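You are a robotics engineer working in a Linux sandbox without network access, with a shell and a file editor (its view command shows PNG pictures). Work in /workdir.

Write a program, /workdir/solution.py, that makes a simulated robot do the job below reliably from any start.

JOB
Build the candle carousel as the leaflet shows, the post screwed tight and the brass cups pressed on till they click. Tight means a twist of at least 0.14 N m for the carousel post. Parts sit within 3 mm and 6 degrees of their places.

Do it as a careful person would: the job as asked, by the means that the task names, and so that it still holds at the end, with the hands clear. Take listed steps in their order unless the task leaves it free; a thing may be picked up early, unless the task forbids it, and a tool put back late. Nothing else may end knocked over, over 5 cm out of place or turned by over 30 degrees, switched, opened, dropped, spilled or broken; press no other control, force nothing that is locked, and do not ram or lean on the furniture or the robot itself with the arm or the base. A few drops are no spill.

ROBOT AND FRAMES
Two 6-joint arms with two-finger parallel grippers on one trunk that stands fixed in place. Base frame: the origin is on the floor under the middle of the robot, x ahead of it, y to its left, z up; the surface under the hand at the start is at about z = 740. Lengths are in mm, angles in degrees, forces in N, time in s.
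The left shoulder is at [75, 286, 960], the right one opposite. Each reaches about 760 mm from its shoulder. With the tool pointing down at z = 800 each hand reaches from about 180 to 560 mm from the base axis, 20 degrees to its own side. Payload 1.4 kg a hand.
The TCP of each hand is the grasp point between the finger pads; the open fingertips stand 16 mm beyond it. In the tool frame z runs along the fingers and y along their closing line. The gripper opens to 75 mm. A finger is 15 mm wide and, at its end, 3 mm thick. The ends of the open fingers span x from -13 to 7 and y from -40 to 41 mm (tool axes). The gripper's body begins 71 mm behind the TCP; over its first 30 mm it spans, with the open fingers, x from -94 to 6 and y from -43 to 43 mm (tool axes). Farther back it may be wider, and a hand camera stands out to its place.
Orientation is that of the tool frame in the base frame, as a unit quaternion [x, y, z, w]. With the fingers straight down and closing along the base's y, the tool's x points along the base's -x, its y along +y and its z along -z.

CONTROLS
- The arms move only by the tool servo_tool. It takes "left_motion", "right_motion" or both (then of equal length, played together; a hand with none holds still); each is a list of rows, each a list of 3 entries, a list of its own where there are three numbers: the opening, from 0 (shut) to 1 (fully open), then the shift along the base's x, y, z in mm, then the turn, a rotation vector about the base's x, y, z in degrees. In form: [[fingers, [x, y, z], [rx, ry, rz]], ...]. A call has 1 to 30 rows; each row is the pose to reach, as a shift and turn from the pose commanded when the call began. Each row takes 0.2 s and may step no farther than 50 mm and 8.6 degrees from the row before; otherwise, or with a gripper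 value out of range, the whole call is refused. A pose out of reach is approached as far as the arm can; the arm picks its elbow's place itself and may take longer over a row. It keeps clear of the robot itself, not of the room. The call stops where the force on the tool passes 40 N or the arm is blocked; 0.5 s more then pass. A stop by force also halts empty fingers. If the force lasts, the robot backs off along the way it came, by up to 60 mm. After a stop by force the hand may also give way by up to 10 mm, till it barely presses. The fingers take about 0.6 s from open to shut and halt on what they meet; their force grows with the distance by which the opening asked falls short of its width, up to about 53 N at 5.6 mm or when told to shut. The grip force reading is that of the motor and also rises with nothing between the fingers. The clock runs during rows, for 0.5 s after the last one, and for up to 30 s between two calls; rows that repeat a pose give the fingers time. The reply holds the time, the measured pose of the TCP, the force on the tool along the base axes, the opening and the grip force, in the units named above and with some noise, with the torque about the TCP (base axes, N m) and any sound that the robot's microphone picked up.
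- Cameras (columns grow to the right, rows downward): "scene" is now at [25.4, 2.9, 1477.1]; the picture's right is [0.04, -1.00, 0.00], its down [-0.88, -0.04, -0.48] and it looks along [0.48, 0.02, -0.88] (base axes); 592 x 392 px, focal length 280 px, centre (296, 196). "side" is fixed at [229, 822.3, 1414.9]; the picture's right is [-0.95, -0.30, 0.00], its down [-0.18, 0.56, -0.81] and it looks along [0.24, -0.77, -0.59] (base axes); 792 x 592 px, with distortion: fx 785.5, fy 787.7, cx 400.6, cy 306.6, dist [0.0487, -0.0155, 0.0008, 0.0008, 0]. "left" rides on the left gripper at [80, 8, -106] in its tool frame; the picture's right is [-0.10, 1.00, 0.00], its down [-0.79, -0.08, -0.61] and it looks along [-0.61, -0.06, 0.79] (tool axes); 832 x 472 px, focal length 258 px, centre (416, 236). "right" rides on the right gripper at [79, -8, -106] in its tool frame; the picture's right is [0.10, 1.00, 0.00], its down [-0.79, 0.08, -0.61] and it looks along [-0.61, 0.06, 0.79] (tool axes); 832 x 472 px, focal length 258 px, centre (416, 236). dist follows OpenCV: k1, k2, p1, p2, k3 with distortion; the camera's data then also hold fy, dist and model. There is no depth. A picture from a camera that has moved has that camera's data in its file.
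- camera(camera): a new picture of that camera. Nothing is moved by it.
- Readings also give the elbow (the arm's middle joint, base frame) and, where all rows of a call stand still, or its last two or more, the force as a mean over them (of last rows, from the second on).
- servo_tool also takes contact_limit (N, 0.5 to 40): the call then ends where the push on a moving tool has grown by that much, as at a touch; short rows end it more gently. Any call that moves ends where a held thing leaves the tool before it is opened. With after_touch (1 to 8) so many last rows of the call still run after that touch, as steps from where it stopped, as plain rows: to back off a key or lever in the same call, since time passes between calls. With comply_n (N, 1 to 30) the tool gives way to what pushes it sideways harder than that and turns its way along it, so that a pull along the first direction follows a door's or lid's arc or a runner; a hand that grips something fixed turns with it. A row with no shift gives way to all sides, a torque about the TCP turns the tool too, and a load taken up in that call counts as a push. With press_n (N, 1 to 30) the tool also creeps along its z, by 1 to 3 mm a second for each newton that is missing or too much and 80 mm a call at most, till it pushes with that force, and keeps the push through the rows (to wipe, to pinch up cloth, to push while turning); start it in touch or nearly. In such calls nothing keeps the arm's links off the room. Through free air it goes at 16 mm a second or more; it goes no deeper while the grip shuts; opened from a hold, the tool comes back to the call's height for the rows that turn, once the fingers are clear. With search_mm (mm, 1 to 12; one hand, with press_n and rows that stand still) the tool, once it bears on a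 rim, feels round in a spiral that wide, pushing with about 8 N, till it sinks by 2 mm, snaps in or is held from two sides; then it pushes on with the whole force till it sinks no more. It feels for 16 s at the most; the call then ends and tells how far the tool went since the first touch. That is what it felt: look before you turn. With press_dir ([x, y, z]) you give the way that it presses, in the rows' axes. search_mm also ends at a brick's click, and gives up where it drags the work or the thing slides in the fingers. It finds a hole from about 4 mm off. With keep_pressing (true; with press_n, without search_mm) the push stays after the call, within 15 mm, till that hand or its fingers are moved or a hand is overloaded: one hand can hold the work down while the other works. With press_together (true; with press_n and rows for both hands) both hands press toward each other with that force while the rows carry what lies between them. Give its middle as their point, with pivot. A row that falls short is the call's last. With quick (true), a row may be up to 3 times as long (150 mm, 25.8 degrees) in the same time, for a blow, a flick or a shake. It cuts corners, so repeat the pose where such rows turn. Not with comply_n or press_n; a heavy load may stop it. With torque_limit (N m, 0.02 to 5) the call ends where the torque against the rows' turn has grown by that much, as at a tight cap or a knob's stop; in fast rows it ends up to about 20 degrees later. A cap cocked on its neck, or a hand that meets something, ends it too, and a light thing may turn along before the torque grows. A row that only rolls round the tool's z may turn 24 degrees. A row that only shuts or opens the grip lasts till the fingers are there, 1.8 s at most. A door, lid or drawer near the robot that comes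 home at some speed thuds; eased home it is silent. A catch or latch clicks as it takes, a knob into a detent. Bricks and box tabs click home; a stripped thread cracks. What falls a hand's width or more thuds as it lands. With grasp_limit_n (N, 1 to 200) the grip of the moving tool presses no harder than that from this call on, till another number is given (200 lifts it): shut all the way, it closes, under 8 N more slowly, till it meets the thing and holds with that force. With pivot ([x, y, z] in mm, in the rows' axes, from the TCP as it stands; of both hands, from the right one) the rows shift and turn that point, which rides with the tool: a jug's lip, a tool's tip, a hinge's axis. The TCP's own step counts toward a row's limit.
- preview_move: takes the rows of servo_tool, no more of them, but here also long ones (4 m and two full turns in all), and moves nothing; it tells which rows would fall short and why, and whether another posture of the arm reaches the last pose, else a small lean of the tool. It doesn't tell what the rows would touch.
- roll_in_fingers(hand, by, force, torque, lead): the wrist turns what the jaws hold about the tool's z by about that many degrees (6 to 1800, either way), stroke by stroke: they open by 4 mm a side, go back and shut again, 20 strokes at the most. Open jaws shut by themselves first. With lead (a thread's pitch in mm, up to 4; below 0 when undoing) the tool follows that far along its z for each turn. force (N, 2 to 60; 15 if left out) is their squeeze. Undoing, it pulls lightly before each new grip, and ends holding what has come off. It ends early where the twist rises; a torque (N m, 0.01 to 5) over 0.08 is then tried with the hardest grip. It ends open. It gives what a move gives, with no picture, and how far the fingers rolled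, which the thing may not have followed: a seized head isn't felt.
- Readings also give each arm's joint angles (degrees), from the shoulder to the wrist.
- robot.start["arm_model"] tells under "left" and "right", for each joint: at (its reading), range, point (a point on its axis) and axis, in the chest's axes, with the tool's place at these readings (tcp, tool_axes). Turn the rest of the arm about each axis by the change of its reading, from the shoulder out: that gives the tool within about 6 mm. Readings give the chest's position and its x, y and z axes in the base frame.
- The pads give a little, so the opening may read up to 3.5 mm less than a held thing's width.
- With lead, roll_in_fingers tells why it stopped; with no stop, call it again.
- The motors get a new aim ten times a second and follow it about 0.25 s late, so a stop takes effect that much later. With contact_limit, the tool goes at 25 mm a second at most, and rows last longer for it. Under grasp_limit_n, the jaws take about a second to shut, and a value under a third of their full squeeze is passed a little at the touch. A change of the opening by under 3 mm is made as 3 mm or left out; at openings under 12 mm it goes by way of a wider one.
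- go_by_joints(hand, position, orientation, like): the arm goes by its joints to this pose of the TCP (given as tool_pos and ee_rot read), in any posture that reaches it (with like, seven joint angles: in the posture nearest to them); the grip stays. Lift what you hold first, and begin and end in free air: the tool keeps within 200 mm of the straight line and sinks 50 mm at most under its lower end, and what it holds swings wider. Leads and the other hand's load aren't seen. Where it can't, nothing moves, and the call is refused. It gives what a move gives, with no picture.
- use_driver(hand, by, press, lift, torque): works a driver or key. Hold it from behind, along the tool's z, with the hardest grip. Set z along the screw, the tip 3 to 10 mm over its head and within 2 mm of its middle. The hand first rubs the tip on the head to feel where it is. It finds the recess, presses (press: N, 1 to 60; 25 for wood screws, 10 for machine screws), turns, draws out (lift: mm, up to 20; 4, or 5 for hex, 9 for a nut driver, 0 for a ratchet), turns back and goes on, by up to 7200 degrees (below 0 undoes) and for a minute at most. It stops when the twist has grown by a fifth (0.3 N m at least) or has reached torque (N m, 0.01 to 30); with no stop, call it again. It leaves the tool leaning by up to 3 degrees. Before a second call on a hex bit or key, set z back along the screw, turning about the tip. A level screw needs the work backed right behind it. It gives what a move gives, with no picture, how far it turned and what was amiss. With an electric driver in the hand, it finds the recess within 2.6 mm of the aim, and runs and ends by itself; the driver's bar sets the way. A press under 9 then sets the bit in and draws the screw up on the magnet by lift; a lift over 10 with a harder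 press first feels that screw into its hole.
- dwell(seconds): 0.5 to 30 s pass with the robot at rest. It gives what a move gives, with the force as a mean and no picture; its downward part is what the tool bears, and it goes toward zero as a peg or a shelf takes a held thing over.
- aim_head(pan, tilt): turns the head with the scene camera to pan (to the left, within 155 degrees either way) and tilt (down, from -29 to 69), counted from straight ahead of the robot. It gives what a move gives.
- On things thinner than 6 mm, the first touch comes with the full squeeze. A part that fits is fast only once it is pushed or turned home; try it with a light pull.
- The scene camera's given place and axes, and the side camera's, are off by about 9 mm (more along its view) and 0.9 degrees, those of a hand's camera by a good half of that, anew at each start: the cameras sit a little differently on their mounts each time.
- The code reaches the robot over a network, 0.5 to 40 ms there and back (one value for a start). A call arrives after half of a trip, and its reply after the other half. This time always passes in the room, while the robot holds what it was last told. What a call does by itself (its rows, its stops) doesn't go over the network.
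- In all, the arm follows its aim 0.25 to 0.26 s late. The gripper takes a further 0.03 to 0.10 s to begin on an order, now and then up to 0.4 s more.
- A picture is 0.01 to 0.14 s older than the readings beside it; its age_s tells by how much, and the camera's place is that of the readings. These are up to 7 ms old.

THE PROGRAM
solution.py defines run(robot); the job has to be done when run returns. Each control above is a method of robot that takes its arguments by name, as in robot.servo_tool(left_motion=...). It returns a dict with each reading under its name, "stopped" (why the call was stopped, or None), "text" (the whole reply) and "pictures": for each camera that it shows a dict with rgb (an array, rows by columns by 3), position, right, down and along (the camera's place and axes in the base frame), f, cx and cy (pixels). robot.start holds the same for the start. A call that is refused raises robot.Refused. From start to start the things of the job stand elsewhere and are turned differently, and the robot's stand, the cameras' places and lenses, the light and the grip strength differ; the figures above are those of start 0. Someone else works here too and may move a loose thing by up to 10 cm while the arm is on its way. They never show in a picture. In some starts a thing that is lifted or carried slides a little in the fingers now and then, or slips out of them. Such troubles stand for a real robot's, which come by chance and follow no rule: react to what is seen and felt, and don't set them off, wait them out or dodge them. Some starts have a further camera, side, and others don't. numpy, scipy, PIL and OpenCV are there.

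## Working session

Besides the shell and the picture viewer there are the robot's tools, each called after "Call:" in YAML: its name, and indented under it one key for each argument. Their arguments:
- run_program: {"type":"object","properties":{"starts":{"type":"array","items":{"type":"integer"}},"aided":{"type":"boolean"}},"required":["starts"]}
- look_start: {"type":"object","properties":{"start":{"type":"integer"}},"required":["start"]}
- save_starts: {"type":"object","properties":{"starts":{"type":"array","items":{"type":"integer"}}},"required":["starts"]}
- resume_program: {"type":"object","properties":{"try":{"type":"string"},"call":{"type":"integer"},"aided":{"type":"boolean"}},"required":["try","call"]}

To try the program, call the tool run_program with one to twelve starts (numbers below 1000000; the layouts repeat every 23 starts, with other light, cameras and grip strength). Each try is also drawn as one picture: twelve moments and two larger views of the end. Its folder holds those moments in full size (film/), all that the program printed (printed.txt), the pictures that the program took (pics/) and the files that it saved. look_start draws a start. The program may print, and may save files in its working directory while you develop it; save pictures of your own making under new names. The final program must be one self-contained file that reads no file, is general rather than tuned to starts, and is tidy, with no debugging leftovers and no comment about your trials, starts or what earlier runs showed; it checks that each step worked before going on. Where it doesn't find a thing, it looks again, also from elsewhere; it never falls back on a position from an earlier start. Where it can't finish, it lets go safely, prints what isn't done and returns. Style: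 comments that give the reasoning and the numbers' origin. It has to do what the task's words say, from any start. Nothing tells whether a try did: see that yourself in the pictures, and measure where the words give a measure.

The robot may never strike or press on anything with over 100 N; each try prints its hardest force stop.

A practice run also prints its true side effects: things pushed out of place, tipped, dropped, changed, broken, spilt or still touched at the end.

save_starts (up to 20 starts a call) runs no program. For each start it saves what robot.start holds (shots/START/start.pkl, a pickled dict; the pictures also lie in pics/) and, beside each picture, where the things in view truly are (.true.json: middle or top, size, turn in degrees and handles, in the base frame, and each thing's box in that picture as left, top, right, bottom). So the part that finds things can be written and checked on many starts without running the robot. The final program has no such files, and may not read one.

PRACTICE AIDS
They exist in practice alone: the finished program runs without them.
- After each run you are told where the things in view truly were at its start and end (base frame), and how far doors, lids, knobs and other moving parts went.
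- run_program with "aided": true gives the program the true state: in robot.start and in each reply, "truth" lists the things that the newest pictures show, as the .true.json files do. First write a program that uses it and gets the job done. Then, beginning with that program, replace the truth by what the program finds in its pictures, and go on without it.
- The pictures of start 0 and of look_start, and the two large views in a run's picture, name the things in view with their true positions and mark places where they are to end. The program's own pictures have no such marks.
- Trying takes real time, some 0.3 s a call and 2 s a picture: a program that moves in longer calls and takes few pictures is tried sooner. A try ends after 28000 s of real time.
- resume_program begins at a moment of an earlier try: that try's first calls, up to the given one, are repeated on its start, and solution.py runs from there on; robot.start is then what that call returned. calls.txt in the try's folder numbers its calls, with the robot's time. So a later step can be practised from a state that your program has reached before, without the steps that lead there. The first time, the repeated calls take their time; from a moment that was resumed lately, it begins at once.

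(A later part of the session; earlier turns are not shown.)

```bash
cd /workdir; cat src/d_arm.py src/e_calibrate.py src/f_parts.py
```

```text
# ---------------------------------------------------------------------------------------------
# Arms. Link lengths and joint ranges are those of robot.start["arm_model"]; a posture is the
# six joints that move. `side` is 1 for the left arm and -1 for the right.
# ---------------------------------------------------------------------------------------------

LINKS = np.array([[60, 0, 960], [20, 0, 0], [0, 0, 264.05], [245.05, 0, 60], [74, 0, 0],
                  [0, 0, 0]])
WRIST = np.array([-44.05, 0, -166.3])  # where the last two axes cross, in the tool frame
FLANGE = shift([166.3, 0, -44.05]) @ turn(90 * Y)
# The elbow is straight at 13.8. Under about 31 the hand drifts by centimetres that the readings
# don't show, so it is kept above that.
LOWEST = np.array([-148, -88, 32, -88, 2, -118.0])
HIGHEST = np.array([173, 118, 175, 88, 178, 118.0])
STIFFNESS = np.array([1.4, 1.4, 1.4, 0.175, 0.175, 0.175])  # N m per degree, from pushing
PLATFORM = np.array([160.0, 893.0])  # front edge (x) and top (z) of the slab that bears the arms


def joint_axes(side):
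    return np.array([-side * Z, Y, Y, Y, side * Z, -side * X])


def link_poses(side, postures):
    """The poses of the six links and of the tool, for one posture or an array of them."""
    angles = np.asarray(postures, float) - [0, 0, 90, 0, 90, 0]
    pose, poses = shift(300 * side * Y), []
    for k, axis in enumerate(joint_axes(side)):
        step = np.broadcast_to(shift(LINKS[k]), angles.shape[:-1] + (4, 4)).copy()
        cross, angle = np.cross(np.eye(3), axis), np.radians(angles[..., k, None, None])
        step[..., :3, :3] += np.sin(angle) * cross + (1 - np.cos(angle)) * (cross @ cross)
        pose = pose @ step
        poses.append(pose)
    return np.stack(poses + [pose @ FLANGE], axis=-3)


def forward(side, postures):
    return link_poses(side, postures)[..., 6, :, :]


def joint_room(postures):
    return np.minimum(postures - LOWEST, HIGHEST - postures).min(-1)


def inverse(side, poses):
    """The elbow-up posture for each tool pose, and the degrees left to the nearest joint stop."""
    upper, lower = LINKS[2, 2], norm(LINKS[3])
    bend = np.arctan2(LINKS[3, 2], LINKS[3, 0])
    wrist = poses[..., :3, :3] @ WRIST + poses[..., :3, 3] - LINKS[0] - 300 * side * Y
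    bearing = np.arctan2(wrist[..., 1], wrist[..., 0])
    cos, sin = np.cos(bearing), np.sin(bearing)
    ahead = cos[..., None] * poses[..., 0, :3] + sin[..., None] * poses[..., 1, :3]
    across = cos[..., None] * poses[..., 1, :3] - sin[..., None] * poses[..., 0, :3]
    dip = np.arctan2(-poses[..., 2, 2], ahead[..., 2])
    out = norm(wrist[..., :2]) - LINKS[1, 0] - LINKS[4, 0] * np.cos(dip)
    up = wrist[..., 2] + LINKS[4, 0] * np.sin(dip)
    elbow = np.arccos(np.clip((out**2 + up**2 - upper**2 - lower**2) / (2 * upper * lower), -1, 1))
    shoulder = np.arctan2(out, up) - np.arctan2(lower * np.sin(elbow), upper + lower * np.cos(elbow))
    postures = np.degrees(np.stack([
        -side * bearing, shoulder, elbow + bend, dip - shoulder - elbow - bend + np.pi / 2,
        np.pi / 2 + side * np.arcsin(np.clip(across[..., 2], -1, 1)),
        -side * np.arctan2(across[..., 0], across[..., 1])], axis=-1))
    return postures, joint_room(postures)


def gravity_torques(side, postures):
    """N m on each joint, from rough masses (kg) at the middles of the links."""
    links = link_poses(side, postures)
    at = links[..., :3, 3]
    masses = [(1.4, (at[..., 1, :] + at[..., 2, :]) / 2), (1.0, (at[..., 2, :] + at[..., 3, :]) / 2),
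              (0.45, (at[..., 3, :] + at[..., 4, :]) / 2),
              (0.4, (links[..., 6, :, :] @ [-44, 0, -146, 1])[..., :3]),
              (0.75, (links[..., 6, :, :] @ [-36, 0, -91, 1])[..., :3])]
    return np.stack([
        sum((np.cross(centre - at[..., k, :], -9.81e-3 * mass * Z)
             * (links[..., k, :3, :3] @ axis)).sum(-1) for mass, centre in masses[max(k - 1, 0):])
        for k, axis in enumerate(joint_axes(side))], axis=-1)


def densify(postures, step):
    return np.vstack([np.linspace(a, b, int(np.abs(b - a).max() / step) + 2)[:-1]
                      for a, b in zip(postures, postures[1:])] + [postures[-1]])


def straight(start, goal, point=(0, 0, 0)):
    """Poses along the way on which a point of the tool goes straight; the start is left out."""
    step = gap(goal, start, point)
    count = int(max(norm(step[:3]) / 10, norm(step[3:]) / 4)) + 1
    return np.array([twist(step * k / count, apply(start, point)) @ start
                     for k in range(1, count + 1)])


def camera_pose(picture):
    pose = shift(picture["position"])
    u, _, v = np.linalg.svd(np.c_[picture["right"], picture["down"], picture["along"]])
    pose[:3, :3] = u @ v
    return pose


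class Arm:
    """One arm. Poses are true poses unless they are called readings or aims; postures are
    always as the motors count them."""

    # What separates the readings from the truth: six joint offsets, each joint's sag in degrees
    # per N m, and a twist of the arm's foot. Means and sigmas, from calibrating a dozen arms.
    TYPICAL = np.array([0, 0.5, -0.5, 0, 0, 0, 0, 0.03, 0.03, 0.4, 0.6, 0, 0, 0, 0, 0, -1.2, 0])
    DOUBT = np.array([0.6, 1, 1, 2.5, 2.5, 2.5, 0.01, 0.03, 0.05, 0.25, 0.3, 0.01,
                      12, 6, 6, 0.3, 0.4, 0.01])

    def __init__(self, robot, name):
        self.robot, self.name = robot, name
        self.side = 1 if name == "left" else -1
        self.shoulder = LINKS[0] + 300 * self.side * Y
        self.errors = self.TYPICAL
        self.opening = 75.0
        self.load, self.load_width = None, 0.0  # the part in the fingers
        self.snaps = 0
        self.note(robot.start)
        self.aim = self.reading
        self.given_mount = inv(self.reading) @ camera_pose(robot.start["pictures"][name])
        self.mount, self.mounts = self.given_mount, []

    def note(self, reply):
        self.reply = reply
        self.reading = shift(reply[self.name + "_tool_pos"])
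        self.reading[:3, :3] = Rotation.from_quat(reply[self.name + "_ee_rot"]).as_matrix()
        self.width = reply[self.name + "_gripper_width"]
        self.force = np.array(reply[self.name + "_contact_force"])
        self.snaps += any(line.startswith("heard") and ("snap" in line or "click" in line)
                          for line in reply["text"].split("\n"))

    def joint_errors(self, postures):
        return self.errors[:6] + self.errors[6:12] * gravity_torques(self.side, postures)

    def links(self, postures):
        return (twist(self.errors[12:], self.shoulder)
                @ link_poses(self.side, postures + self.joint_errors(postures)))

    def tool(self, postures):
        return self.links(postures)[..., 6, :, :]

    def true(self, readings):
        return self.tool(inverse(self.side, readings)[0])

    def solve(self, poses):
        """Postures for tool poses, and the degrees that each leaves to the nearest joint stop."""
        joints = inverse(self.side, inv(twist(self.errors[12:], self.shoulder)) @ poses)[0]
        postures = joints - self.joint_errors(joints - self.errors[:6])
        return postures, joint_room(postures)

    @property
    def pose(self):
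        return self.true(self.reading)

    @property
    def posture(self):
        return inverse(self.side, self.reading)[0]

    @property
    def lead(self):
        """How far each joint's aim is ahead of it."""
        return inverse(self.side, self.aim)[0] - self.posture

    def look(self):
        picture = self.robot.camera(camera=self.name)["pictures"][self.name]
        if len(self.mounts) < 7:  # one rounded reading is 0.4 mm off, the median of seven isn't
            self.mounts.append(gap(inv(self.reading) @ camera_pose(picture), self.given_mount))
        self.reading = camera_pose(picture) @ inv(self.given_mount)
        shot = Shot(picture, np.eye(4))
        shot.arm, shot.reading, shot.width = self, self.reading, self.width
        return self.place(shot)

    def place(self, shot):
        """Gives one of this arm's pictures its pose and its blind area, by the calibration."""
        shot.tool = self.true(shot.reading)
        shot.eye = shot.tool @ self.mount
        shot.hidden = shot.mask(gripper(shot.width), shot.tool, 2)
        return shot

    def send(self, aims, **options):
        """Commands rows of poses as the motors read them; returns why it stopped, if it did."""
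        for first in range(0, len(aims), 30):
            batch = aims[first:first + 30]
            rows = [[self.opening / 75, *gap(aim, self.aim).reshape(2, 3).tolist()]
                    for aim in batch]
            self.note(self.robot.servo_tool(**{self.name + "_motion": rows}, **options))
            short = self.reply["stopped"] or "out of reach" in self.reply["text"]
            self.aim = self.reading if short else batch[-1]
            if self.load and self.width < max(self.load_width - 7, self.load_width / 3):
                lost, self.load = self.load, None
                raise Trouble(f"a {lost.kind.name} slipped out of the {self.name} hand")
            if self.reply["stopped"]:
                return self.reply["stopped"]
        return None

    def follow(self, postures, pace=1.0, **options):
        """Goes through postures at that share of the top speed, easing in and out so that the
        soft joints don't swing on."""
        postures = np.clip(postures, LOWEST - [1, 1, 5, 1, 1, 1], HIGHEST + 1)
        fine = densify(np.vstack([inverse(self.side, self.aim)[0], postures]), 0.5)
        poses = forward(self.side, fine)
        length = np.r_[0, np.cumsum(np.maximum.reduce([
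            norm(np.diff(poses[:, :3, 3], axis=0)) / 42,
            norm(rotvec(poses[1:] @ inv(poses[:-1]))) / 8,
            np.abs(np.diff(fine, axis=0))[:, :4].max(1) / 6]))]
        for count in itertools.count(1):
            k = np.arange(1, count + 1)
            done = np.cumsum(np.minimum.reduce([np.full(count, pace), 0.35 * k, 0.2 * k[::-1]]))
            if done[-1] >= length[-1]:
                break
        return self.send(forward(self.side, np.column_stack([
            np.interp(done / done[-1] * length[-1], length, joint) for joint in fine.T])), **options)

    def move(self, goal, pace=0.4, **options):
        """Straight to a pose. The lead that the joints have now makes up for their sag."""
        return self.follow(self.solve(straight(self.pose, goal))[0] + self.lead, pace, **options)

    def lean(self, *offsets, rows=3, **options):
        """Shifts the aim through offsets from where it is now. In free air the hand follows to
        within a mm or two; against something fixed the arm is a spring of about 0.7 N/mm."""
        corners = np.vstack([np.zeros(3), *offsets]) @ self.pose[:3, :3] @ self.reading[:3, :3].T
        return self.send([shift(step) @ self.aim for a, b in zip(corners, corners[1:])
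                          for step in np.linspace(a, b, rows + 1)[1:]], **options)

    def settle(self, goal, within, tries=3):
        """Moves the aim by what is missing till the hand is there."""
        for _ in range(tries):
            miss = goal[:3, 3] - self.pose[:3, 3]
            if (np.abs(miss) < within).all() or self.lean(np.clip(0.8 * miss, -5, 5), rows=2):
                return

    def spring(self, force, point):
        """The leads with which the joints make a force at a point, and no other."""
        links = self.links(self.posture)[:6]
        axes = np.einsum("kij,kj->ki", links[:, :3, :3], joint_axes(self.side))
        return np.cross(axes, point - links[:, :3, 3]) @ force / 1000 / STIFFNESS

    def relax(self, lead):
        """Stops pushing: `lead` is what it was in free air."""
        self.follow([self.posture + lead], 0.3)

    def grip(self, opening, force=200):
        self.opening = opening
        if opening:
            self.load = None
        self.send([self.aim] * 2, grasp_limit_n=force)


# ---------------------------------------------------------------------------------------------
# Calibration
# ---------------------------------------------------------------------------------------------

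# The part of the table that the arms can reach, as a grid.
CORNER, CELL, GRID = np.array([120.0, -680.0]), 4.0, (180, 360)
RIM = Shape("brown", BASE.pieces)


def find_mount(arm, shots):
    """Where the camera truly sits on the hand, from how the open fingers show in it."""
    old = arm.given_mount
    arm.given_mount = twist(np.median(arm.mounts, axis=0), old[:3, 3]) @ old
    for shot in shots:
        shot.reading = shot.reading @ old @ inv(arm.given_mount)
    views = [Shot({"rgb": s.raw, "f": s.f, "cx": s.centre[0] + 0.5, "cy": s.centre[1] + 0.5},
                  arm.given_mount) for s in shots[:4]]
    for view in views:
        view.hidden[int(view.centre[1] + 0.21 * view.f):] = 1  # the sliders begin here
    # The stated mount may be a centimetre off, so the fit is begun from several sides.
    fit = max((Fit(views, fingers(shots[0].width), np.eye(4), [4, 4, 5, 0.35, 0.35, 0.35],
                   (14, 10, 7, 5, 4, 3, 2), shift(start))
               for start in [np.zeros(3), *box((0,), (-7, 7), (-7, 7))]), key=lambda fit: fit.share)
    if fit.share < 0.4:
        raise Trouble(f"the {arm.name} camera does not show the fingers")
    arm.mount = inv(fit.pose) @ arm.given_mount


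def spot_base(shots):
    """The base anywhere on the table: the one brown disc that is 200 mm wide."""
    seen = sum(s.flat(1 - s.hidden, TABLE + 15, CORNER, GRID, CELL) for s in shots)
    brown = sum(s.flat((s.colour("brown") - s.colour("table")) * (1 - s.hidden), TABLE + 15,
                       CORNER, GRID, CELL) for s in shots) / (seen + 0.01)
    radius = np.hypot(*np.mgrid[-30:31, -30:31]) * CELL
    disc = np.float32(radius < 95) - ((radius > 105) & (radius < 120))
    score = cv2.filter2D(brown, -1, disc, borderType=cv2.BORDER_CONSTANT)
    return shift([*(CORNER + CELL * np.array(np.unravel_index(score.argmax(), GRID))), TABLE])


def fit_base(shot, guess, spread, reaches):
    """The base in one picture, whichever way it is turned; None if it isn't clearly there."""
    rim = Fit([shot], RIM, guess, spread, reaches)
    if rim.share < 0.3:
        return None
    fit = Fit([shot], BASE, best_turn([shot], BASE, rim.pose, 90), [10, 10, 10, 3, 3, 5],
              (4, 3, 2, 2))
    return fit if fit.share > 0.55 and fit.count > 110 else None


def calibrate(arms, shots):
    """Finds the joint errors that make all pictures agree on one base, lying on the table."""
    sightings = [(s, fit_base(s, spot_base([s]), [20, 20, 20, 3, 3, 0.1], (16, 11, 7, 5, 3)))
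                 for s in shots]
    sightings = [(s, fit) for s, fit in sightings if fit]
    if not sightings:
        raise Trouble("the base is not in sight")
    middle = np.median([fit.pose[:2, 3] for _, fit in sightings], axis=0)
    turns = np.radians([4 * heading(fit.pose[:, 0]) for _, fit in sightings])
    base = shift([*middle, TABLE]) @ turn(np.angle(np.exp(1j * turns).sum(), deg=True) / 4 * Z)
    for _ in range(2):
        base = adjust_arms(arms, sightings, base)
        sightings = [(s, fit_base(s.arm.place(s), base, [5, 5, 5, 1, 1, 0.1], (6, 4, 3)))
                     for s in shots]
        sightings = [(s, fit) for s, fit in sightings if fit]
    for arm in arms:
        if sum(s.arm is arm and norm(fit.pose[:3, 3] - base[:3, 3]) < 6
               for s, fit in sightings) < 4:
            raise Trouble(f"too few pictures of the {arm.name} hand agree on the base")
    return base


def adjust_arms(arms, sightings, base):
    """One least-squares round over both arms' errors and the base's place and turn."""
    groups = []
    for arm in arms:
        own = [(s, fit) for s, fit in sightings if s.arm is arm]
        if own:
            # The holes repeat every 90 degrees. Backlash adds about 0.6 mm and 0.15 degrees
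            # to what a picture leaves open.
            seen = [inv(s.tool) @ fit.pose @ turn(90 * Z * round(
                heading((inv(fit.pose) @ base)[:, 0]) / 90)) for s, fit in own]
            scales = [np.linalg.cholesky(inv(inv(fit.information + 1e-3 * np.eye(6))
                                             + np.diag([0.6**2] * 3 + [0.15**2] * 3))).T
                      for _, fit in own]
            groups.append((arm, np.array([s.reading for s, _ in own]), np.array(seen),
                           np.array(scales)))

    def moved(x):
        return twist([x[0], x[1], 0, 0, 0, x[2]], base[:3, 3]) @ base

    def misses(x):
        target, result = moved(x), []
        for (arm, readings, seen, scales), scaled in zip(groups, np.split(x[3:], len(groups))):
            arm.errors = Arm.TYPICAL + scaled * Arm.DOUBT
            found = arm.true(readings) @ seen
            miss = np.c_[(found - target)[:, :3] @ [*BASE.middle, 1], rotvec(found @ inv(target))]
            # In the middle of the workspace the fingertips are within a few mm of their reading.
            middle = tool_pose([400, 150 * arm.side, 800])
            result += [np.einsum("nij,nj->ni", scales, miss).ravel(), scaled,
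                       gap(arm.true(middle), middle)[:3] / 3]
        return np.concatenate(result)

    x = np.zeros(3 + len(Arm.DOUBT) * len(groups))
    for loss in ("soft_l1", "cauchy"):
        x = least_squares(misses, x, loss=loss, f_scale=2.5, max_nfev=20).x
    misses(x)
    return moved(x)


# ---------------------------------------------------------------------------------------------
# The kinds of parts, and finding them
# ---------------------------------------------------------------------------------------------

def leaning(angle):
    """Which way is up, in a round part's frame, when its axis leans by this much."""
    return apply(turn(angle * Y), Z)


class Kind:
    """`rests` are the ways a part can lie: which way is up in its frame, and the heights of
    its lowest point above the table (on a rack or on the base it is not 0). They are the faces
    of the part's hull that have its centre of mass above them."""

    def __init__(self, name, shape, count, rests):
        self.name, self.shape, self.count, self.rests = name, shape, count, rests
        self.round = shape is not VANE
        self.usual = 1 if self.round else 3  # how many of the rests occur without a fall

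    def resting(self, up, yaw=0.0, place=(0, 0), height=0.0):
        """The pose in which the part rests with its middle over a place."""
        up = unit(np.array(up, float))
        pose = turn(yaw * Z) @ turn(swing(up, Z) if up[2] > -0.999 else 180 * X)
        return shift([*(place - apply(pose, self.shape.middle)[:2]),
                      TABLE + height - apply(pose, self.shape.corners)[:, 2].min()]) @ pose


ON_SIDE, BLADE_FLAT = (0.106, -0.982, 0.159), (-0.16, -0.54, 0.83)  # the usual rests of a vane
UPSIDE_DOWN = (-0.1, 0.5, -0.86)
# Attitudes from which a vane that is let go tips into the first two, by its centre of mass.
TIPS_ON_SIDE, TIPS_FLAT = (0.14, -0.96, -0.26), (-0.13, -0.62, 0.77)
KINDS = {kind.name: kind for kind in (
    Kind("post", POST, 1, [(Z, [0]), (leaning(92), [0, 20])]),
    Kind("tree", TREE, 4, [(Z, [0, 20]), (leaning(101), [0, 20])]),
    Kind("cup", CUP, 4, [(Z, [0, 20]), (leaning(90), [0, 20]), (-Z, [0, 20])]),
    Kind("candle", CANDLE, 4, [(Z, [0, 6]), (leaning(90), [0, 20])]),
    Kind("hub", HUB, 1, [(Z, [0, 20]), (leaning(90), [0]), (-Z, [0, 20])]),
    Kind("vane", VANE, 6, [(ON_SIDE, [0, 20]), (BLADE_FLAT, [0, 10, 20]), ((-0.05, 0, 1), [11]),
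                           ((0.132, 0.991, 0), [0]), (UPSIDE_DOWN, [0, 20])]))}
LEVELS = np.arange(0, 133, CELL)  # heights above the table; the post's wood ends at 124


class Survey:
    """Several pictures merged into a grid of small cubes over the table.

    For each colour a cube holds the pictures' vote, from 1 (all show that colour there) to -1
    (all show bare table behind it). Any other colour may be something in the way, so it counts
    only a third against.
    """

    def __init__(self, shots):
        self.shots = shots
        names = ["table", "beech", "green", "brass", "red", "birch"]
        sums = np.zeros((len(LEVELS), *GRID, len(names) + 1), np.float32)
        cells = CORNER + CELL * np.moveaxis(np.indices(GRID), 0, -1)
        for shot in shots:
            seen = 1 - shot.hidden
            layers = [shot.colour(name) * seen for name in names] + [np.float32(seen)]
            nearness = np.float32(200**2 / (200**2 + norm(cells - shot.eye[:2, 3]) ** 2))
            for some in (slice(0, 4), slice(4, 7)):  # OpenCV warps four layers at the most
                image = np.dstack(layers[some])
                for k, level in enumerate(LEVELS):
                    sums[k, ..., some] += (shot.flat(image, TABLE + level, CORNER, GRID, CELL)
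                                           * nearness[..., None])
        sums[..., :-1] /= sums[..., -1:] + 0.05
        self.shares = dict(zip(names, np.moveaxis(sums, -1, 0)))

    def votes(self, colour):
        own, table = self.shares[colour], self.shares["table"]
        return own - table - (1 - own - table) / 3

    def showing(self, shape, pose):
        """The pictures that have a shape in view, the best first."""
        core = apply(pose, shape.core)
        merits = [(s.sees(s.project(core)).mean(), norm(s.eye[:3, 3] - core[0])) for s in self.shots]
        return [self.shots[k] for k in np.argsort([far / 1000 - seen for seen, far in merits])
                if merits[k][0] > 0.7]

    def presence(self, shape, pose):
        """The best pictures' vote for a shape's colour inside it, against the table's and the
        base's. Other colours may be something in front, so they don't count."""
        votes = []
        for shot in self.showing(shape, pose)[:5]:
            uv = shot.project(apply(pose, shape.core))[None]
            own = shot.colour(shape.colour, uv)
            behind = np.maximum(shot.colour("table", uv), shot.colour("brown", uv))
            votes.append((own - behind * (1 - own)).mean())
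        return np.mean(votes) if votes else 0.0

    def guesses(self, kind):
        """Resting poses in which a kind's shape covers its colour and little else, best first:
        (score, whether it is a usual rest, pose)."""
        votes = self.votes(kind.shape.colour)
        seeds = np.argwhere(votes[:12].max(0) > 0.25)
        votes = np.pad(votes, ((0, 30), (30, 30), (30, 30)), constant_values=-1)
        strides = np.array([votes.shape[2], 1, votes[0].size])
        anchors = (seeds + 30) @ strides[:2]
        guesses = []
        # End for end a lying part covers much the same cubes, so both ways get their guesses.
        for (rest, (up, heights)), half in itertools.product(enumerate(kind.rests), (0, 180)):
            yaws = [0] if kind.round and abs(up[2]) > 0.99 else range(half, half + 180, 8)
            if half not in yaws:
                continue
            poses = [kind.resting(up, yaw, height=h) for h in heights for yaw in yaws]
            scores = np.zeros((len(poses), len(seeds)))
            for score, pose in zip(scores, poses):
                for points, sign in ((kind.shape.core, 1), (kind.shape.halo, -1)):
                    cubes = np.rint((apply(pose, points) - TABLE * Z) / CELL).astype(int)
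                    cubes = cubes[cubes[:, 2] >= 0]
                    score += sign * votes.ravel()[anchors[:, None] + cubes @ strides].mean(1)
            best, left = scores.argmax(0), scores.max(0)
            for _ in range(kind.count + 4):
                if not len(left) or left.max() < 0.45:
                    break
                k = left.argmax()
                guesses.append((left[k], rest < kind.usual,
                                shift([*(CORNER + CELL * seeds[k]), 0]) @ poses[best[k]]))
                left[norm(seeds - seeds[k]) * CELL < 20] = 0
        return sorted(guesses, key=lambda guess: -guess[0] - guess[1])

    def confirm(self, kind, pose):
        """Fits a guess to the pictures that show it best; returns the pose and how well it fits."""
        shots = self.showing(kind.shape, pose)[:4]
        if not shots:
            return pose, 0.0
        lean = 0.3 if kind.round and abs(pose[2, 2]) > 0.99 else 6
        pose = Fit(shots, kind.shape, pose, [4, 4, 0.3, lean, lean, 6], (5, 3, 2)).pose
        shares = sorted(Fit([s], kind.shape, pose, [1.5, 1.5, 1.5, 1, 1, 1], (3, 2)).share
                        for s in shots)
        return pose, np.mean(shares[-3:])

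    def find(self, kind, taken, seats, fallen):
        """The poses of the parts of one kind, the surest first, leaving out those in `taken`.

        A hub, cup or vane looks much the same upside down, but is hardly so unless one has
        `fallen`. A part that has slipped from the fingers may also be in one of the free `seats`.
        """
        checked, bonus = [], 0.2 if fallen else 1.0
        in_seats = [(1.5 * self.presence(kind.shape, pose), True, pose) for pose in seats * fallen]
        for score, usual, pose in in_seats + self.guesses(kind):
            rival = max([c[0] for c in checked if overlap(kind, pose, c[1])] + [0])
            if (score > 0.55 and rival < score + bonus * usual + 1.9
                    and not any(overlap(kind, pose, other) for other in taken)):
                pose, share = self.confirm(kind, pose)
                if share > 0.45:
                    checked.append((score + 2 * share + bonus * usual, pose))
        found = []
        for _, pose in sorted(checked, key=lambda c: -c[0]):
            if not any(overlap(kind, pose, other) for other in found):
                found.append(pose)
        return found


def overlap(kind, pose, other):
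    return (kind.shape.distance(apply(inv(other) @ pose, kind.shape.core)) < 4).mean() > 0.25
```

```bash
cd /workdir; cat src/g_world.py src/h_plan.py
```

```text
# ---------------------------------------------------------------------------------------------
# What stands on the table, and how much room it leaves
# ---------------------------------------------------------------------------------------------

def map_clutter(shots, known):
    """Points on everything that is neither table nor part, and the cells of bare table.

    A cube is empty if pictures show bare table behind it, and nothing floats. Pixels that show
    known parts say nothing either way.
    """
    sums = np.zeros((len(LEVELS), *GRID, 3), np.float32)
    for shot in shots:
        seen = (1 - shot.hidden) * (sum(shot.mask(shape, pose, 4) for shape, pose in known) == 0)
        wood = np.maximum(shot.colour("brown"), shot.colour("beech"))
        layers = np.dstack([seen, shot.colour("table") * seen, wood * seen]).astype(np.float32)
        for k, level in enumerate(LEVELS):
            sums[k] += shot.flat(layers, TABLE + level, CORNER, GRID, CELL)
    seen, table, wood = np.moveaxis(sums, -1, 0)
    solid = table < 0.3 + 0.1 * seen
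    top = np.zeros(GRID, np.uint8)
    bare = ndimage.binary_opening(~solid[0], np.ones((5, 5)))
    cv2.fillConvexPoly(top, cv2.convexHull(np.argwhere(bare)[:, ::-1].astype(np.int32)), 1)
    top = ndimage.binary_erosion(top, iterations=3, border_value=1)
    solid[0] = ndimage.binary_opening(solid[0] & top & (seen[0] > 0.9), np.ones((2, 2)))
    for shape, pose in known:
        cells = np.argwhere(solid[0])
        near = shape.distance(apply(inv(pose), np.c_[CORNER + CELL * cells,
                                                     np.full(len(cells), TABLE + 3)])) < 3
        solid[0][tuple(cells[near].T)] = False
    heights = np.cumprod(solid, axis=0).sum(0) * CELL + CELL * solid[0]
    blobs, count = ndimage.label(solid[0])
    for blob in (blobs == k + 1 for k in range(count)):
        if blob.sum() < 40:
            heights[blob] = 92  # a small foot may bear a wire that is too thin to carve
        elif blob.sum() < 1000 and wood[0][blob].sum() > 0.5 * seen[0][blob].sum():
            heights[blob] = np.minimum(heights[blob], 21)  # the racks are 20 mm high
        elif blob.sum() > 1000:
            # A leaflet hides the table behind it. It leans back by 25 to 30 degrees.
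            slope = 2.2 * CELL * np.cumsum(blob, axis=0)
            heights[blob] = np.where(heights > LEVELS[-1] + CELL, np.minimum(slope, 230),
                                     np.minimum(heights, slope + 20))[blob]
    columns = heights[..., None] > np.arange(0, 240, CELL)
    shell = np.argwhere(columns & ~ndimage.binary_erosion(columns, border_value=1))
    return shell * CELL + [*CORNER, TABLE], top & ~solid[0]


def ball_grid(xs, ys, zs, radius):
    return np.c_[box(xs, ys, zs), np.full(len(xs) * len(ys) * len(zs), float(radius))]


def finger_balls(width):
    """Balls (x, y, z, radius) that fill the fingers, in the tool frame."""
    rows = [(14.4, 5, -2.6, 3, 1.6), (10, 4, -7, 3, 2.2), (4, 3.5, -12, 3, 2.8),
            (-3, 3, -16, 3, 3.4), (-12, 2.5, -21, 4, 4.4), (-24, 0, -24, 3, 7), (-40, -3, -33, 3, 10)]
    return np.vstack([ball_grid(np.linspace(near, far, count), [s * (width / 2 + r)], [z], r)
                      for z, near, far, count, r in rows for s in (-1, 1)])


def hand_balls(width):
    """The same for the rest of the hand: sliders, body, motor, wrist and camera."""
    slider = width / 2 + 17
    return np.vstack([
        ball_grid([-58, -40, -22, -3], [-slider, -slider / 3, slider / 3, slider], [-64], 11),
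        ball_grid(np.linspace(-81, -7, 5), np.linspace(-36, 36, 5), [-86], 16),
        [[-44, 0, -118, 34], [*WRIST, 48], [88, 0, -114, 24], [55, 0, -135, 20], [20, 0, -135, 20]]])


FOREARM = np.r_[ball_grid([-180, -120, -60], [0], [-30], 50), ball_grid([0, 40], [0], [0], 50)]


# For each kind: what bears it, its homes there, the height above its home at which it meets
# the rim, and the height below which it is surely in. The post's home is where its thread takes.
FITS = {"post": (None, [shift(25.5 * Z)], 8.5, 2),
        "tree": (None, [shift([*hole, 15]) for hole in HOLES], 7, 3),
        "cup": (None, [shift([*pin, 20]) for pin in PINS], 6.5, 3.6),
        "candle": ("cup", [shift(12 * Z)], 12.4, 7),
        "hub": ("post", [shift(125.5 * Z)], 19.5, 12),
        "vane": ("hub", [slot @ shift([19.5, 0, 31]) for slot in SLOTS], 13, 7.5)}
DROOP = turn(2.8 * Y)  # a vane that is let go hangs in the play of its slot


class Seat:
    """A place for a part: `home` is its pose on the part that bears it, or else on the base."""

    def __init__(self, bench, name, bearer, number):
        self.bench, self.bearer, self.number = bench, bearer, number
        _, homes, self.depth, self.inside = FITS[name]
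        self.home, self.spins = homes[number], name == "vane"
        self.hides = {"tree": 5, "candle": 12.4, "vane": 13}.get(name, -1)

    @property
    def pose(self):
        return self.bench.on(self.bearer) @ self.home


class Part:
    """A thing on the table. Once it is built in, it has a `seat`, and `home` is its pose on
    what bears it. `held` is its pose in the tool frame while it is carried."""

    def __init__(self, kind, pose):
        self.kind, self.shape, self.pose = kind, kind.shape, pose
        self.seat = self.home = self.held = self.gripped = self.hung = self.choice = None
        self.failures = np.zeros(2 * len(GRASPS[kind.name]))  # by arm and grasp

    @property
    def showing(self):
        """Its shape without what is hidden in its seat, or in the candles' rack."""
        if self.seat:
            return self.shape.sunk(self.seat.hides)
        in_rack = self.shape is CANDLE and tilt(self.pose) < 10 and self.pose[2, 3] > TABLE + 2.5
        return self.shape.sunk(14) if in_rack else self.shape


class Room:
    """Tells how far an arm keeps from everything, as things stand now."""

    AMPLE = 18.0  # more clearance than this isn't worth telling apart

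    def __init__(self, clutter, base, parts, rotor=False):
        """With `rotor`, all the space under the finished rotor counts as taken."""
        self.base = base[:3, 3]
        self.drum = (116, 197) if rotor else (100, 20)  # radius and height
        self.tree = cKDTree(np.vstack([clutter, [self.base]]
                                      + [apply(part.pose, part.shape.skin) for part in parts]),
                            balanced_tree=False)

    def from_things(self, points, reach):
        """Distances from everything but the table itself."""
        slab = np.abs(points - [0, 0, PLATFORM[1] - 30]) - [PLATFORM[0], 430, 30]
        base = np.stack([norm(points[..., :2] - self.base[:2]), points[..., 2] - TABLE],
                        axis=-1) - self.drum
        return np.minimum.reduce([self.tree.query(points, distance_upper_bound=reach)[0],
                                  norm(np.maximum(slab, 0)), norm(np.maximum(base, 0))])

    def around(self, poses, balls, rise=0.0):
        """For each pose, the clearance of balls that ride on it, after lifting them by `rise`."""
        points = np.c_[balls[:, :3], np.ones(len(balls))] @ poses[..., :3, :].swapaxes(-1, -2)
        points[..., 2] += rise
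        room = np.minimum(points[..., 2] - TABLE - balls[:, 3], self.AMPLE).min(-1)
        for radius in np.unique(balls[:, 3]):
            room = np.minimum(room, self.from_things(points[..., balls[:, 3] == radius, :],
                                                     radius + self.AMPLE).min(-1) - radius)
        return room

    def clearance(self, arm, postures, width, load=None, fingers_rise=0.0):
        """For each posture. `load` is points on a held part, in the tool frame."""
        links = arm.links(postures)
        tools = links[..., 6, :, :]
        rooms = [self.around(tools, finger_balls(width), fingers_rise),
                 self.around(tools, hand_balls(width)),
                 self.around(links[..., 3, :, :], FOREARM)]
        if load is not None:
            rooms.append(self.around(tools, np.c_[load, np.full(len(load), 2.0)]))
        return np.min(rooms, axis=0)


# ---------------------------------------------------------------------------------------------
# Planning: which hand takes which part how, and where it is set down on the way if need be
# ---------------------------------------------------------------------------------------------

PAD = np.array([0.5, 0, 11.5])  # the middle of the pads' ends, 4.5 mm short of the tips
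SPINS = np.array([turn(a * Z) for a in range(0, 360, 12)])


class Grasp:
    """`pose` is the tool in the part's frame, `width` what lies between the pads.

    `awkward` is what it costs to put the part into its seat this way. A `loose` grasp doesn't
    meet the part's faces squarely, so the part may turn in it.
    """

    def __init__(self, at, orientation, pitch, width, slack, cost, awkward=0.0, loose=False):
        self.pose = shift(at) @ orientation @ tool_pose(np.zeros(3), 0, pitch) @ shift(-PAD)
        self.width, self.opening, self.cost, self.loose = width, width + 2 * slack, cost, loose
        # Beyond a pitch of 20 the camera sees a seat too flatly to tell how far away it is, and
        # below -10 the part hides it.
        self.awkward = awkward + max(pitch - 20, -10 - pitch, 0) / 5


def round_grasps(height, width, steepest=45, awkward=0.0):
    """Across the axis. Pitches beyond `steepest` only serve to turn a fallen part over."""
    pitches = [-45, -30, -15, 0, 10, 20, 30, 38, 45, 55, 75, 90, 105, 125, 135, 150, 170, 195, 225]
    return [Grasp(height * Z, np.eye(4), pitch, width, 7,
                  min(abs(pitch - 15) / 40, 1) + (abs(pitch) > steepest), awkward)
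            for pitch in pitches]


def vane_grasps():
    """Grasps from several sides of the vane's length, each facing either way at several pitches.

    The first ones hold the bar by its sides with the camera over the tenon, and only they put
    it in. A far vane is only reached by a leaning hand, which has to take it as it can.
    """
    holds = [(0, (11, 0, 8.5), 10, 0), (90, (20, -2, 6), 12, 0), (180, (21, 0, 3.5), 10, 1),
             (270, (20, 2, 6), 12, 1),  # the bar's four faces
             (-13, (22, 0, 8), 11, 3), (13, (22, 0, 8), 11, 3),
             (77, (20, -2, 6), 13, 3), (103, (20, -2, 6), 13, 3),  # the bar, a little askew
             (30, (46, -1, 8), 22, 3), (55, (46, -1, 8), 21, 3), (210, (46, 1, 4), 22, 3),  # the blade's edges
             (120, (68, -5, 3), 2.4, 3)]  # the blade's faces
    return [Grasp(np.add(at, 5 * X * (yaw > side == 0)), turn(side * X) @ turn(yaw * Z), pitch, width, 5,
                  cost + abs(pitch - 10) / 50, np.inf if side else yaw / 20, cost > 1)
            for side, at, width, cost in holds for yaw in (0, 180)
            for pitch in (-35, -20, 0, 15, 26, 38)]


# Trees are held by their widest tier, the post by its neck. A candle is best held low: with a
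# longer lever it turns in the fingers when its foot rubs on the cup.
GRASPS = {"post": round_grasps(90, 19.5), "tree": round_grasps(14, 28.5), "cup": round_grasps(10, 24),
          "candle": round_grasps(27, 14, 60) + round_grasps(45, 14, 60, 2.5), "hub": round_grasps(18, 56), "vane": vane_grasps()}


def way_out(tools):
    """The steepest way up on which open fingers stay beside what they have let go."""
    closing = tools[..., :3, 1]
    return unit(Z - closing * closing[..., 2:])


def lifted(tools, distance):
    tools = tools.copy()
    tools[..., :3, 3] += distance * way_out(tools)
    return tools


def stance_costs(arm, tools, opening, room):
    """How cramped each tool pose is, by the joints' stops and by things nearby; inf if too much."""
    cost = np.full(len(tools), np.inf)
    postures, slack = arm.solve(tools)
    above, slack_above = arm.solve(lifted(tools, 35))
    slack = np.minimum(slack, slack_above + 2)
    k = np.flatnonzero(slack > 3)
    if len(k):
        # Fingertips have to come close to what is under them, but to nothing beside them. The
        # lower one of a rolled hand may brush the table as it opens.
        free = room.clearance(arm, np.array([postures[k], above[k]]), opening, fingers_rise=11).min(0)
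        under = room.around(tools[k], finger_balls(opening), 5 * np.abs(tools[k, 2:3, 1]))
        cost[k] = np.where((free > 3) & (under > 0.8), 4 * ramp(free, 16, 3) ** 2
                           + 1.5 * ramp(slack[k], 14, 3) ** 2 + np.abs(postures[k, 5]) / 400, np.inf)
    return cost


def stances(ways, kind, poses, room, wanted=None):
    """For each pose of a part and each way (arm, grasp): the best stance's cost and tool pose."""
    spins = SPINS if kind.round else SPINS[:1]
    poses, costs, best = np.reshape(poses, (-1, 1, 4, 4)), [], []
    for k, (arm, grasp) in enumerate(ways):
        tools = poses @ spins @ grasp.pose
        cost = np.full(tools.shape[:2], np.inf)
        downward = (tools[..., 2, 2] < -0.2) & (np.abs(tools[..., 2, 1]) < (0.12 if kind.round else 1))
        if downward.any() and (wanted is None or wanted[k]):
            cost[downward] = stance_costs(arm, tools[downward], grasp.opening, room)
        costs.append(cost.min(1) + grasp.cost / 2)
        best.append(tools[np.arange(len(poses)), cost.argmin(1)])
    return np.stack(costs, axis=1), np.stack(best, axis=1)


def resting_places(part, room, bare):
    """Poses on free spots of the table in which the part can be let go.

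    Returns them, the risk of each, and for each the index of the pose in which it comes to rest.
    """
    kind = part.kind
    spots = box(range(220, 600, 20), range(-400, 401, 20), [TABLE + 20])
    cells = tuple(np.int32((spots[:, :2] - CORNER) / CELL).T)
    free = np.minimum(room.from_things(spots, 99), CELL * ndimage.distance_transform_edt(bare)[cells])
    # Roomy spots that both arms reach are best; they are taken well apart.
    merit = np.where(free > 28, np.minimum(free, 80) - norm(spots[:, :2] - [340, 0]) / 10, -np.inf)
    places = [apply(part.pose, kind.shape.middle)[:2]]
    while len(places) < (14 if kind.round else 24) and np.isfinite(merit.max()):
        places.append(spots[merit.argmax(), :2])
        merit[norm(spots[:, :2] - places[-1]) < 45] = -np.inf
    # Each entry: which way is up, at what height, the risk, and the entry that it settles into.
    if kind.round:
        releases = [(Z, 0, 0, 0)]
        if tilt(part.pose) > 20:
            releases.append((kind.rests[1][0], 0, 1, 1))
    else:
        releases = [(BLADE_FLAT, 0, 0, 0), (TIPS_FLAT, 0, 0.3, 0), (ON_SIDE, 0, 0, 2)]
        if part.pose[2, 1] > 0.3:
            releases.append((TIPS_ON_SIDE, 20, 1, 2))  # high enough for the hand to lie level
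    poses, risks, settles, firsts = [], [], [], []
    for up, height, risk, into in releases:
        firsts.append(len(poses))
        own = [kind.resting(up, yaw, place, height) for place in places
               for yaw in ([0] if up is Z else range(0, 360, 20))]
        poses, risks = poses + own, risks + [risk] * len(own)
        settles += range(firsts[into], firsts[into] + len(own))
    poses, settles = np.array(poses), np.array(settles)
    points = np.c_[kind.shape.core, np.ones(len(kind.shape.core))] @ poses[:, :3].swapaxes(1, 2)
    free = np.minimum(room.from_things(points, 30), norm(points[..., :2] - room.base[:2]) - 100)
    free = free.min(1) - 3
    cells = np.clip(np.int32((points[..., :2] - CORNER) / CELL), 0, np.subtract(GRID, 1))
    good = (free > 8) & bare[cells[..., 0], cells[..., 1]].all(1)
    good &= good[settles]
    return poses[good], (risks + ramp(free, 20, 8))[good], (np.cumsum(good) - 1)[settles[good]]


class Leg:
    """One carry: an arm takes the part with `grasp` at tool pose `take` and lets go at `put`."""

    EFFORT = 2.0  # a further carry is worth this much in stance costs

    def __init__(self, bench, part, seats, via_table=False, direct=True):
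        """The first carry of the cheapest chain from the part's pose to any of the seats."""
        kind, ways = part.kind, bench.ways(part.kind.name)
        held = any(arm.load is part for arm in bench.arms)
        room, later = bench.room(part), bench.room(part, rotor=not kind.round)
        places, risks, settles = resting_places(part, later, bench.bare) if via_table else ([], 0, [])
        poses = [part.pose, *(seat.pose for seat in seats), *places]
        first_place = 1 + len(seats)

        def everywhere(ways):
            near = stances(ways, kind, poses[:first_place], room)
            wanted = [not grasp.loose or held or np.isfinite(cost)
                      for (_, grasp), cost in zip(ways, near[0][0])]
            return map(np.concatenate, zip(near, stances(ways, kind, places, later, wanted)))

        costs, tools = everywhere(ways)
        costs[:first_place] += part.failures
        costs[1:first_place] += [grasp.awkward for _, grasp in ways]
        if bench.built("vane"):
            costs[0] += 6 * np.isinf(stances(ways, kind, poses[:1], later)[0][0])
        to_go = np.r_[np.inf, np.zeros(len(seats)), np.full(len(places), np.inf)]
        for _ in range(3 * via_table):
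            onward = costs[first_place:] + (costs + to_go[:, None]).min(0) + self.EFFORT
            to_go[first_place:] = onward.min(1)[settles] + risks
        to_go[1:first_place] = 0 if direct else np.inf
        self.part = part
        self.choice = part.choice if held else (costs[0] + (costs + to_go[:, None]).min(0)).argmin()
        self.arm, self.grasp = ways[self.choice]
        costs, tools = costs[:, self.choice], tools[:, self.choice]
        if held:
            # It goes on as it now lies in the fingers; any place is better than none.
            actual = copy.copy(self.grasp)
            actual.pose = inv(part.held)
            new_costs, new_tools = (values[:, 0] for values in everywhere([(self.arm, actual)]))
            new_costs[1:first_place] += part.failures[self.choice] + actual.awkward
            tools = np.where(np.isfinite(new_costs)[:, None, None], new_tools, tools)
            costs = np.r_[0, np.minimum(new_costs, costs + 60)[1:]]
            to_go[first_place:] = np.minimum(to_go[first_place:], 50)
        goal = (costs + to_go).argmin()
        self.cost = costs[0] + costs[goal] + to_go[goal] + self.EFFORT
        self.take, self.put, self.goal = tools[0], tools[goal], poses[goal]
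        self.seat = seats[goal - 1] if 0 < goal < first_place else None
        self.rest = places[settles[goal - first_place]] if goal >= first_place else self.goal


def raised(arm, posture, height, slant=(0, 0)):
    """Postures that take the TCP up to a height: in a line as far as the arm reaches, then on
    by turning the shoulder."""
    pose = arm.tool(posture)
    steps = [shift([*np.multiply(slant, min(dz, 100)), dz]) @ pose
             for dz in np.arange(0, max(height - pose[2, 3], 0) + 10, 10)]
    postures, slack = arm.solve(np.array(steps))
    postures = np.vstack([posture, postures[1:][np.minimum.accumulate(slack[1:]) > 1]])
    while arm.tool(postures[-1])[2, 3] < height - 5 and postures[-1, 1] > -40:
        postures = np.vstack([postures, np.clip(postures[-1] + [0, -2, 0, 2, 0, 0], -999, HIGHEST - 1)])
    return postures


def best_slant(arm, posture, room, load):
    """How far to go aside for each mm up, so that the hand comes out from among things."""
    def tightest(slant):
        free = room.clearance(arm, raised(arm, posture, 980, slant), arm.opening, load)
        return (free - np.minimum(free[0] + np.arange(len(free)) - 2.5, 12)).min()

    if tightest((0, 0)) > 0:
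        return 0, 0
    return max((polar(steep, angle) for steep in (0, 0.2, 0.45, 0.9) for angle in range(0, 360, 30)),
               key=lambda slant: min(tightest(slant), 1) - norm(slant))


def route(arm, goal, room, load=None, over=95):
    """A way through the joints to a posture: up, across and down, no higher than it has to be.

    Far moves keep `over` mm above the table: 95 clears any loose part, wherever it has been put.
    """
    start = arm.posture
    hang = 16 if load is None else max(16, arm.pose[2, 3] - apply(arm.pose, load)[:, 2].min())
    far = norm(gap(arm.tool(goal), arm.pose)[:3]) > 40 or np.abs(goal - start).max() > 15
    lowest = TABLE + over + hang if far else 0
    heights = [lowest, *range(int(max(lowest, 850)) + 25, 1100, 25)]
    detours = [np.zeros(6)] + [np.array([swerve, -20 * pull, 25 * pull, -5 * pull, 0, 0])
                               for pull in (1, 0, 2) for swerve in (0, -20, 20) if pull or swerve]
    ends = room.clearance(arm, np.array([start, goal]), arm.opening, load).min()
    out, back = (best_slant(arm, posture, room, load) for posture in (start, goal))
    best = (-np.inf, None)
    for detour, height in itertools.product(detours, heights):
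        up, down = raised(arm, start, height, out), raised(arm, goal, height, back)[::-1]
        via = np.clip((up[-1] + down[0]) / 2 + detour, LOWEST + 1, HIGHEST - 1)
        across = densify(np.array([up[-1], via, down[0]]), 1.0)
        path = densify(np.vstack([up, across, down]), 1.0)
        if arm.tool(across)[:, 2, 3].min() < lowest - 15:
            continue
        free = room.clearance(arm, path, arm.opening, load).min()
        if free > min(ends - 2.5, 15) and room.clearance(
                arm, across, arm.opening, load).min() > (15 if far else ends - 2.5):
            return path
        best = max(best, (free, path), key=lambda option: option[0])
    if best[0] < min(ends - 3, 5):
        raise Trouble(f"no clear way for the {arm.name} arm")
    return best[1]
```

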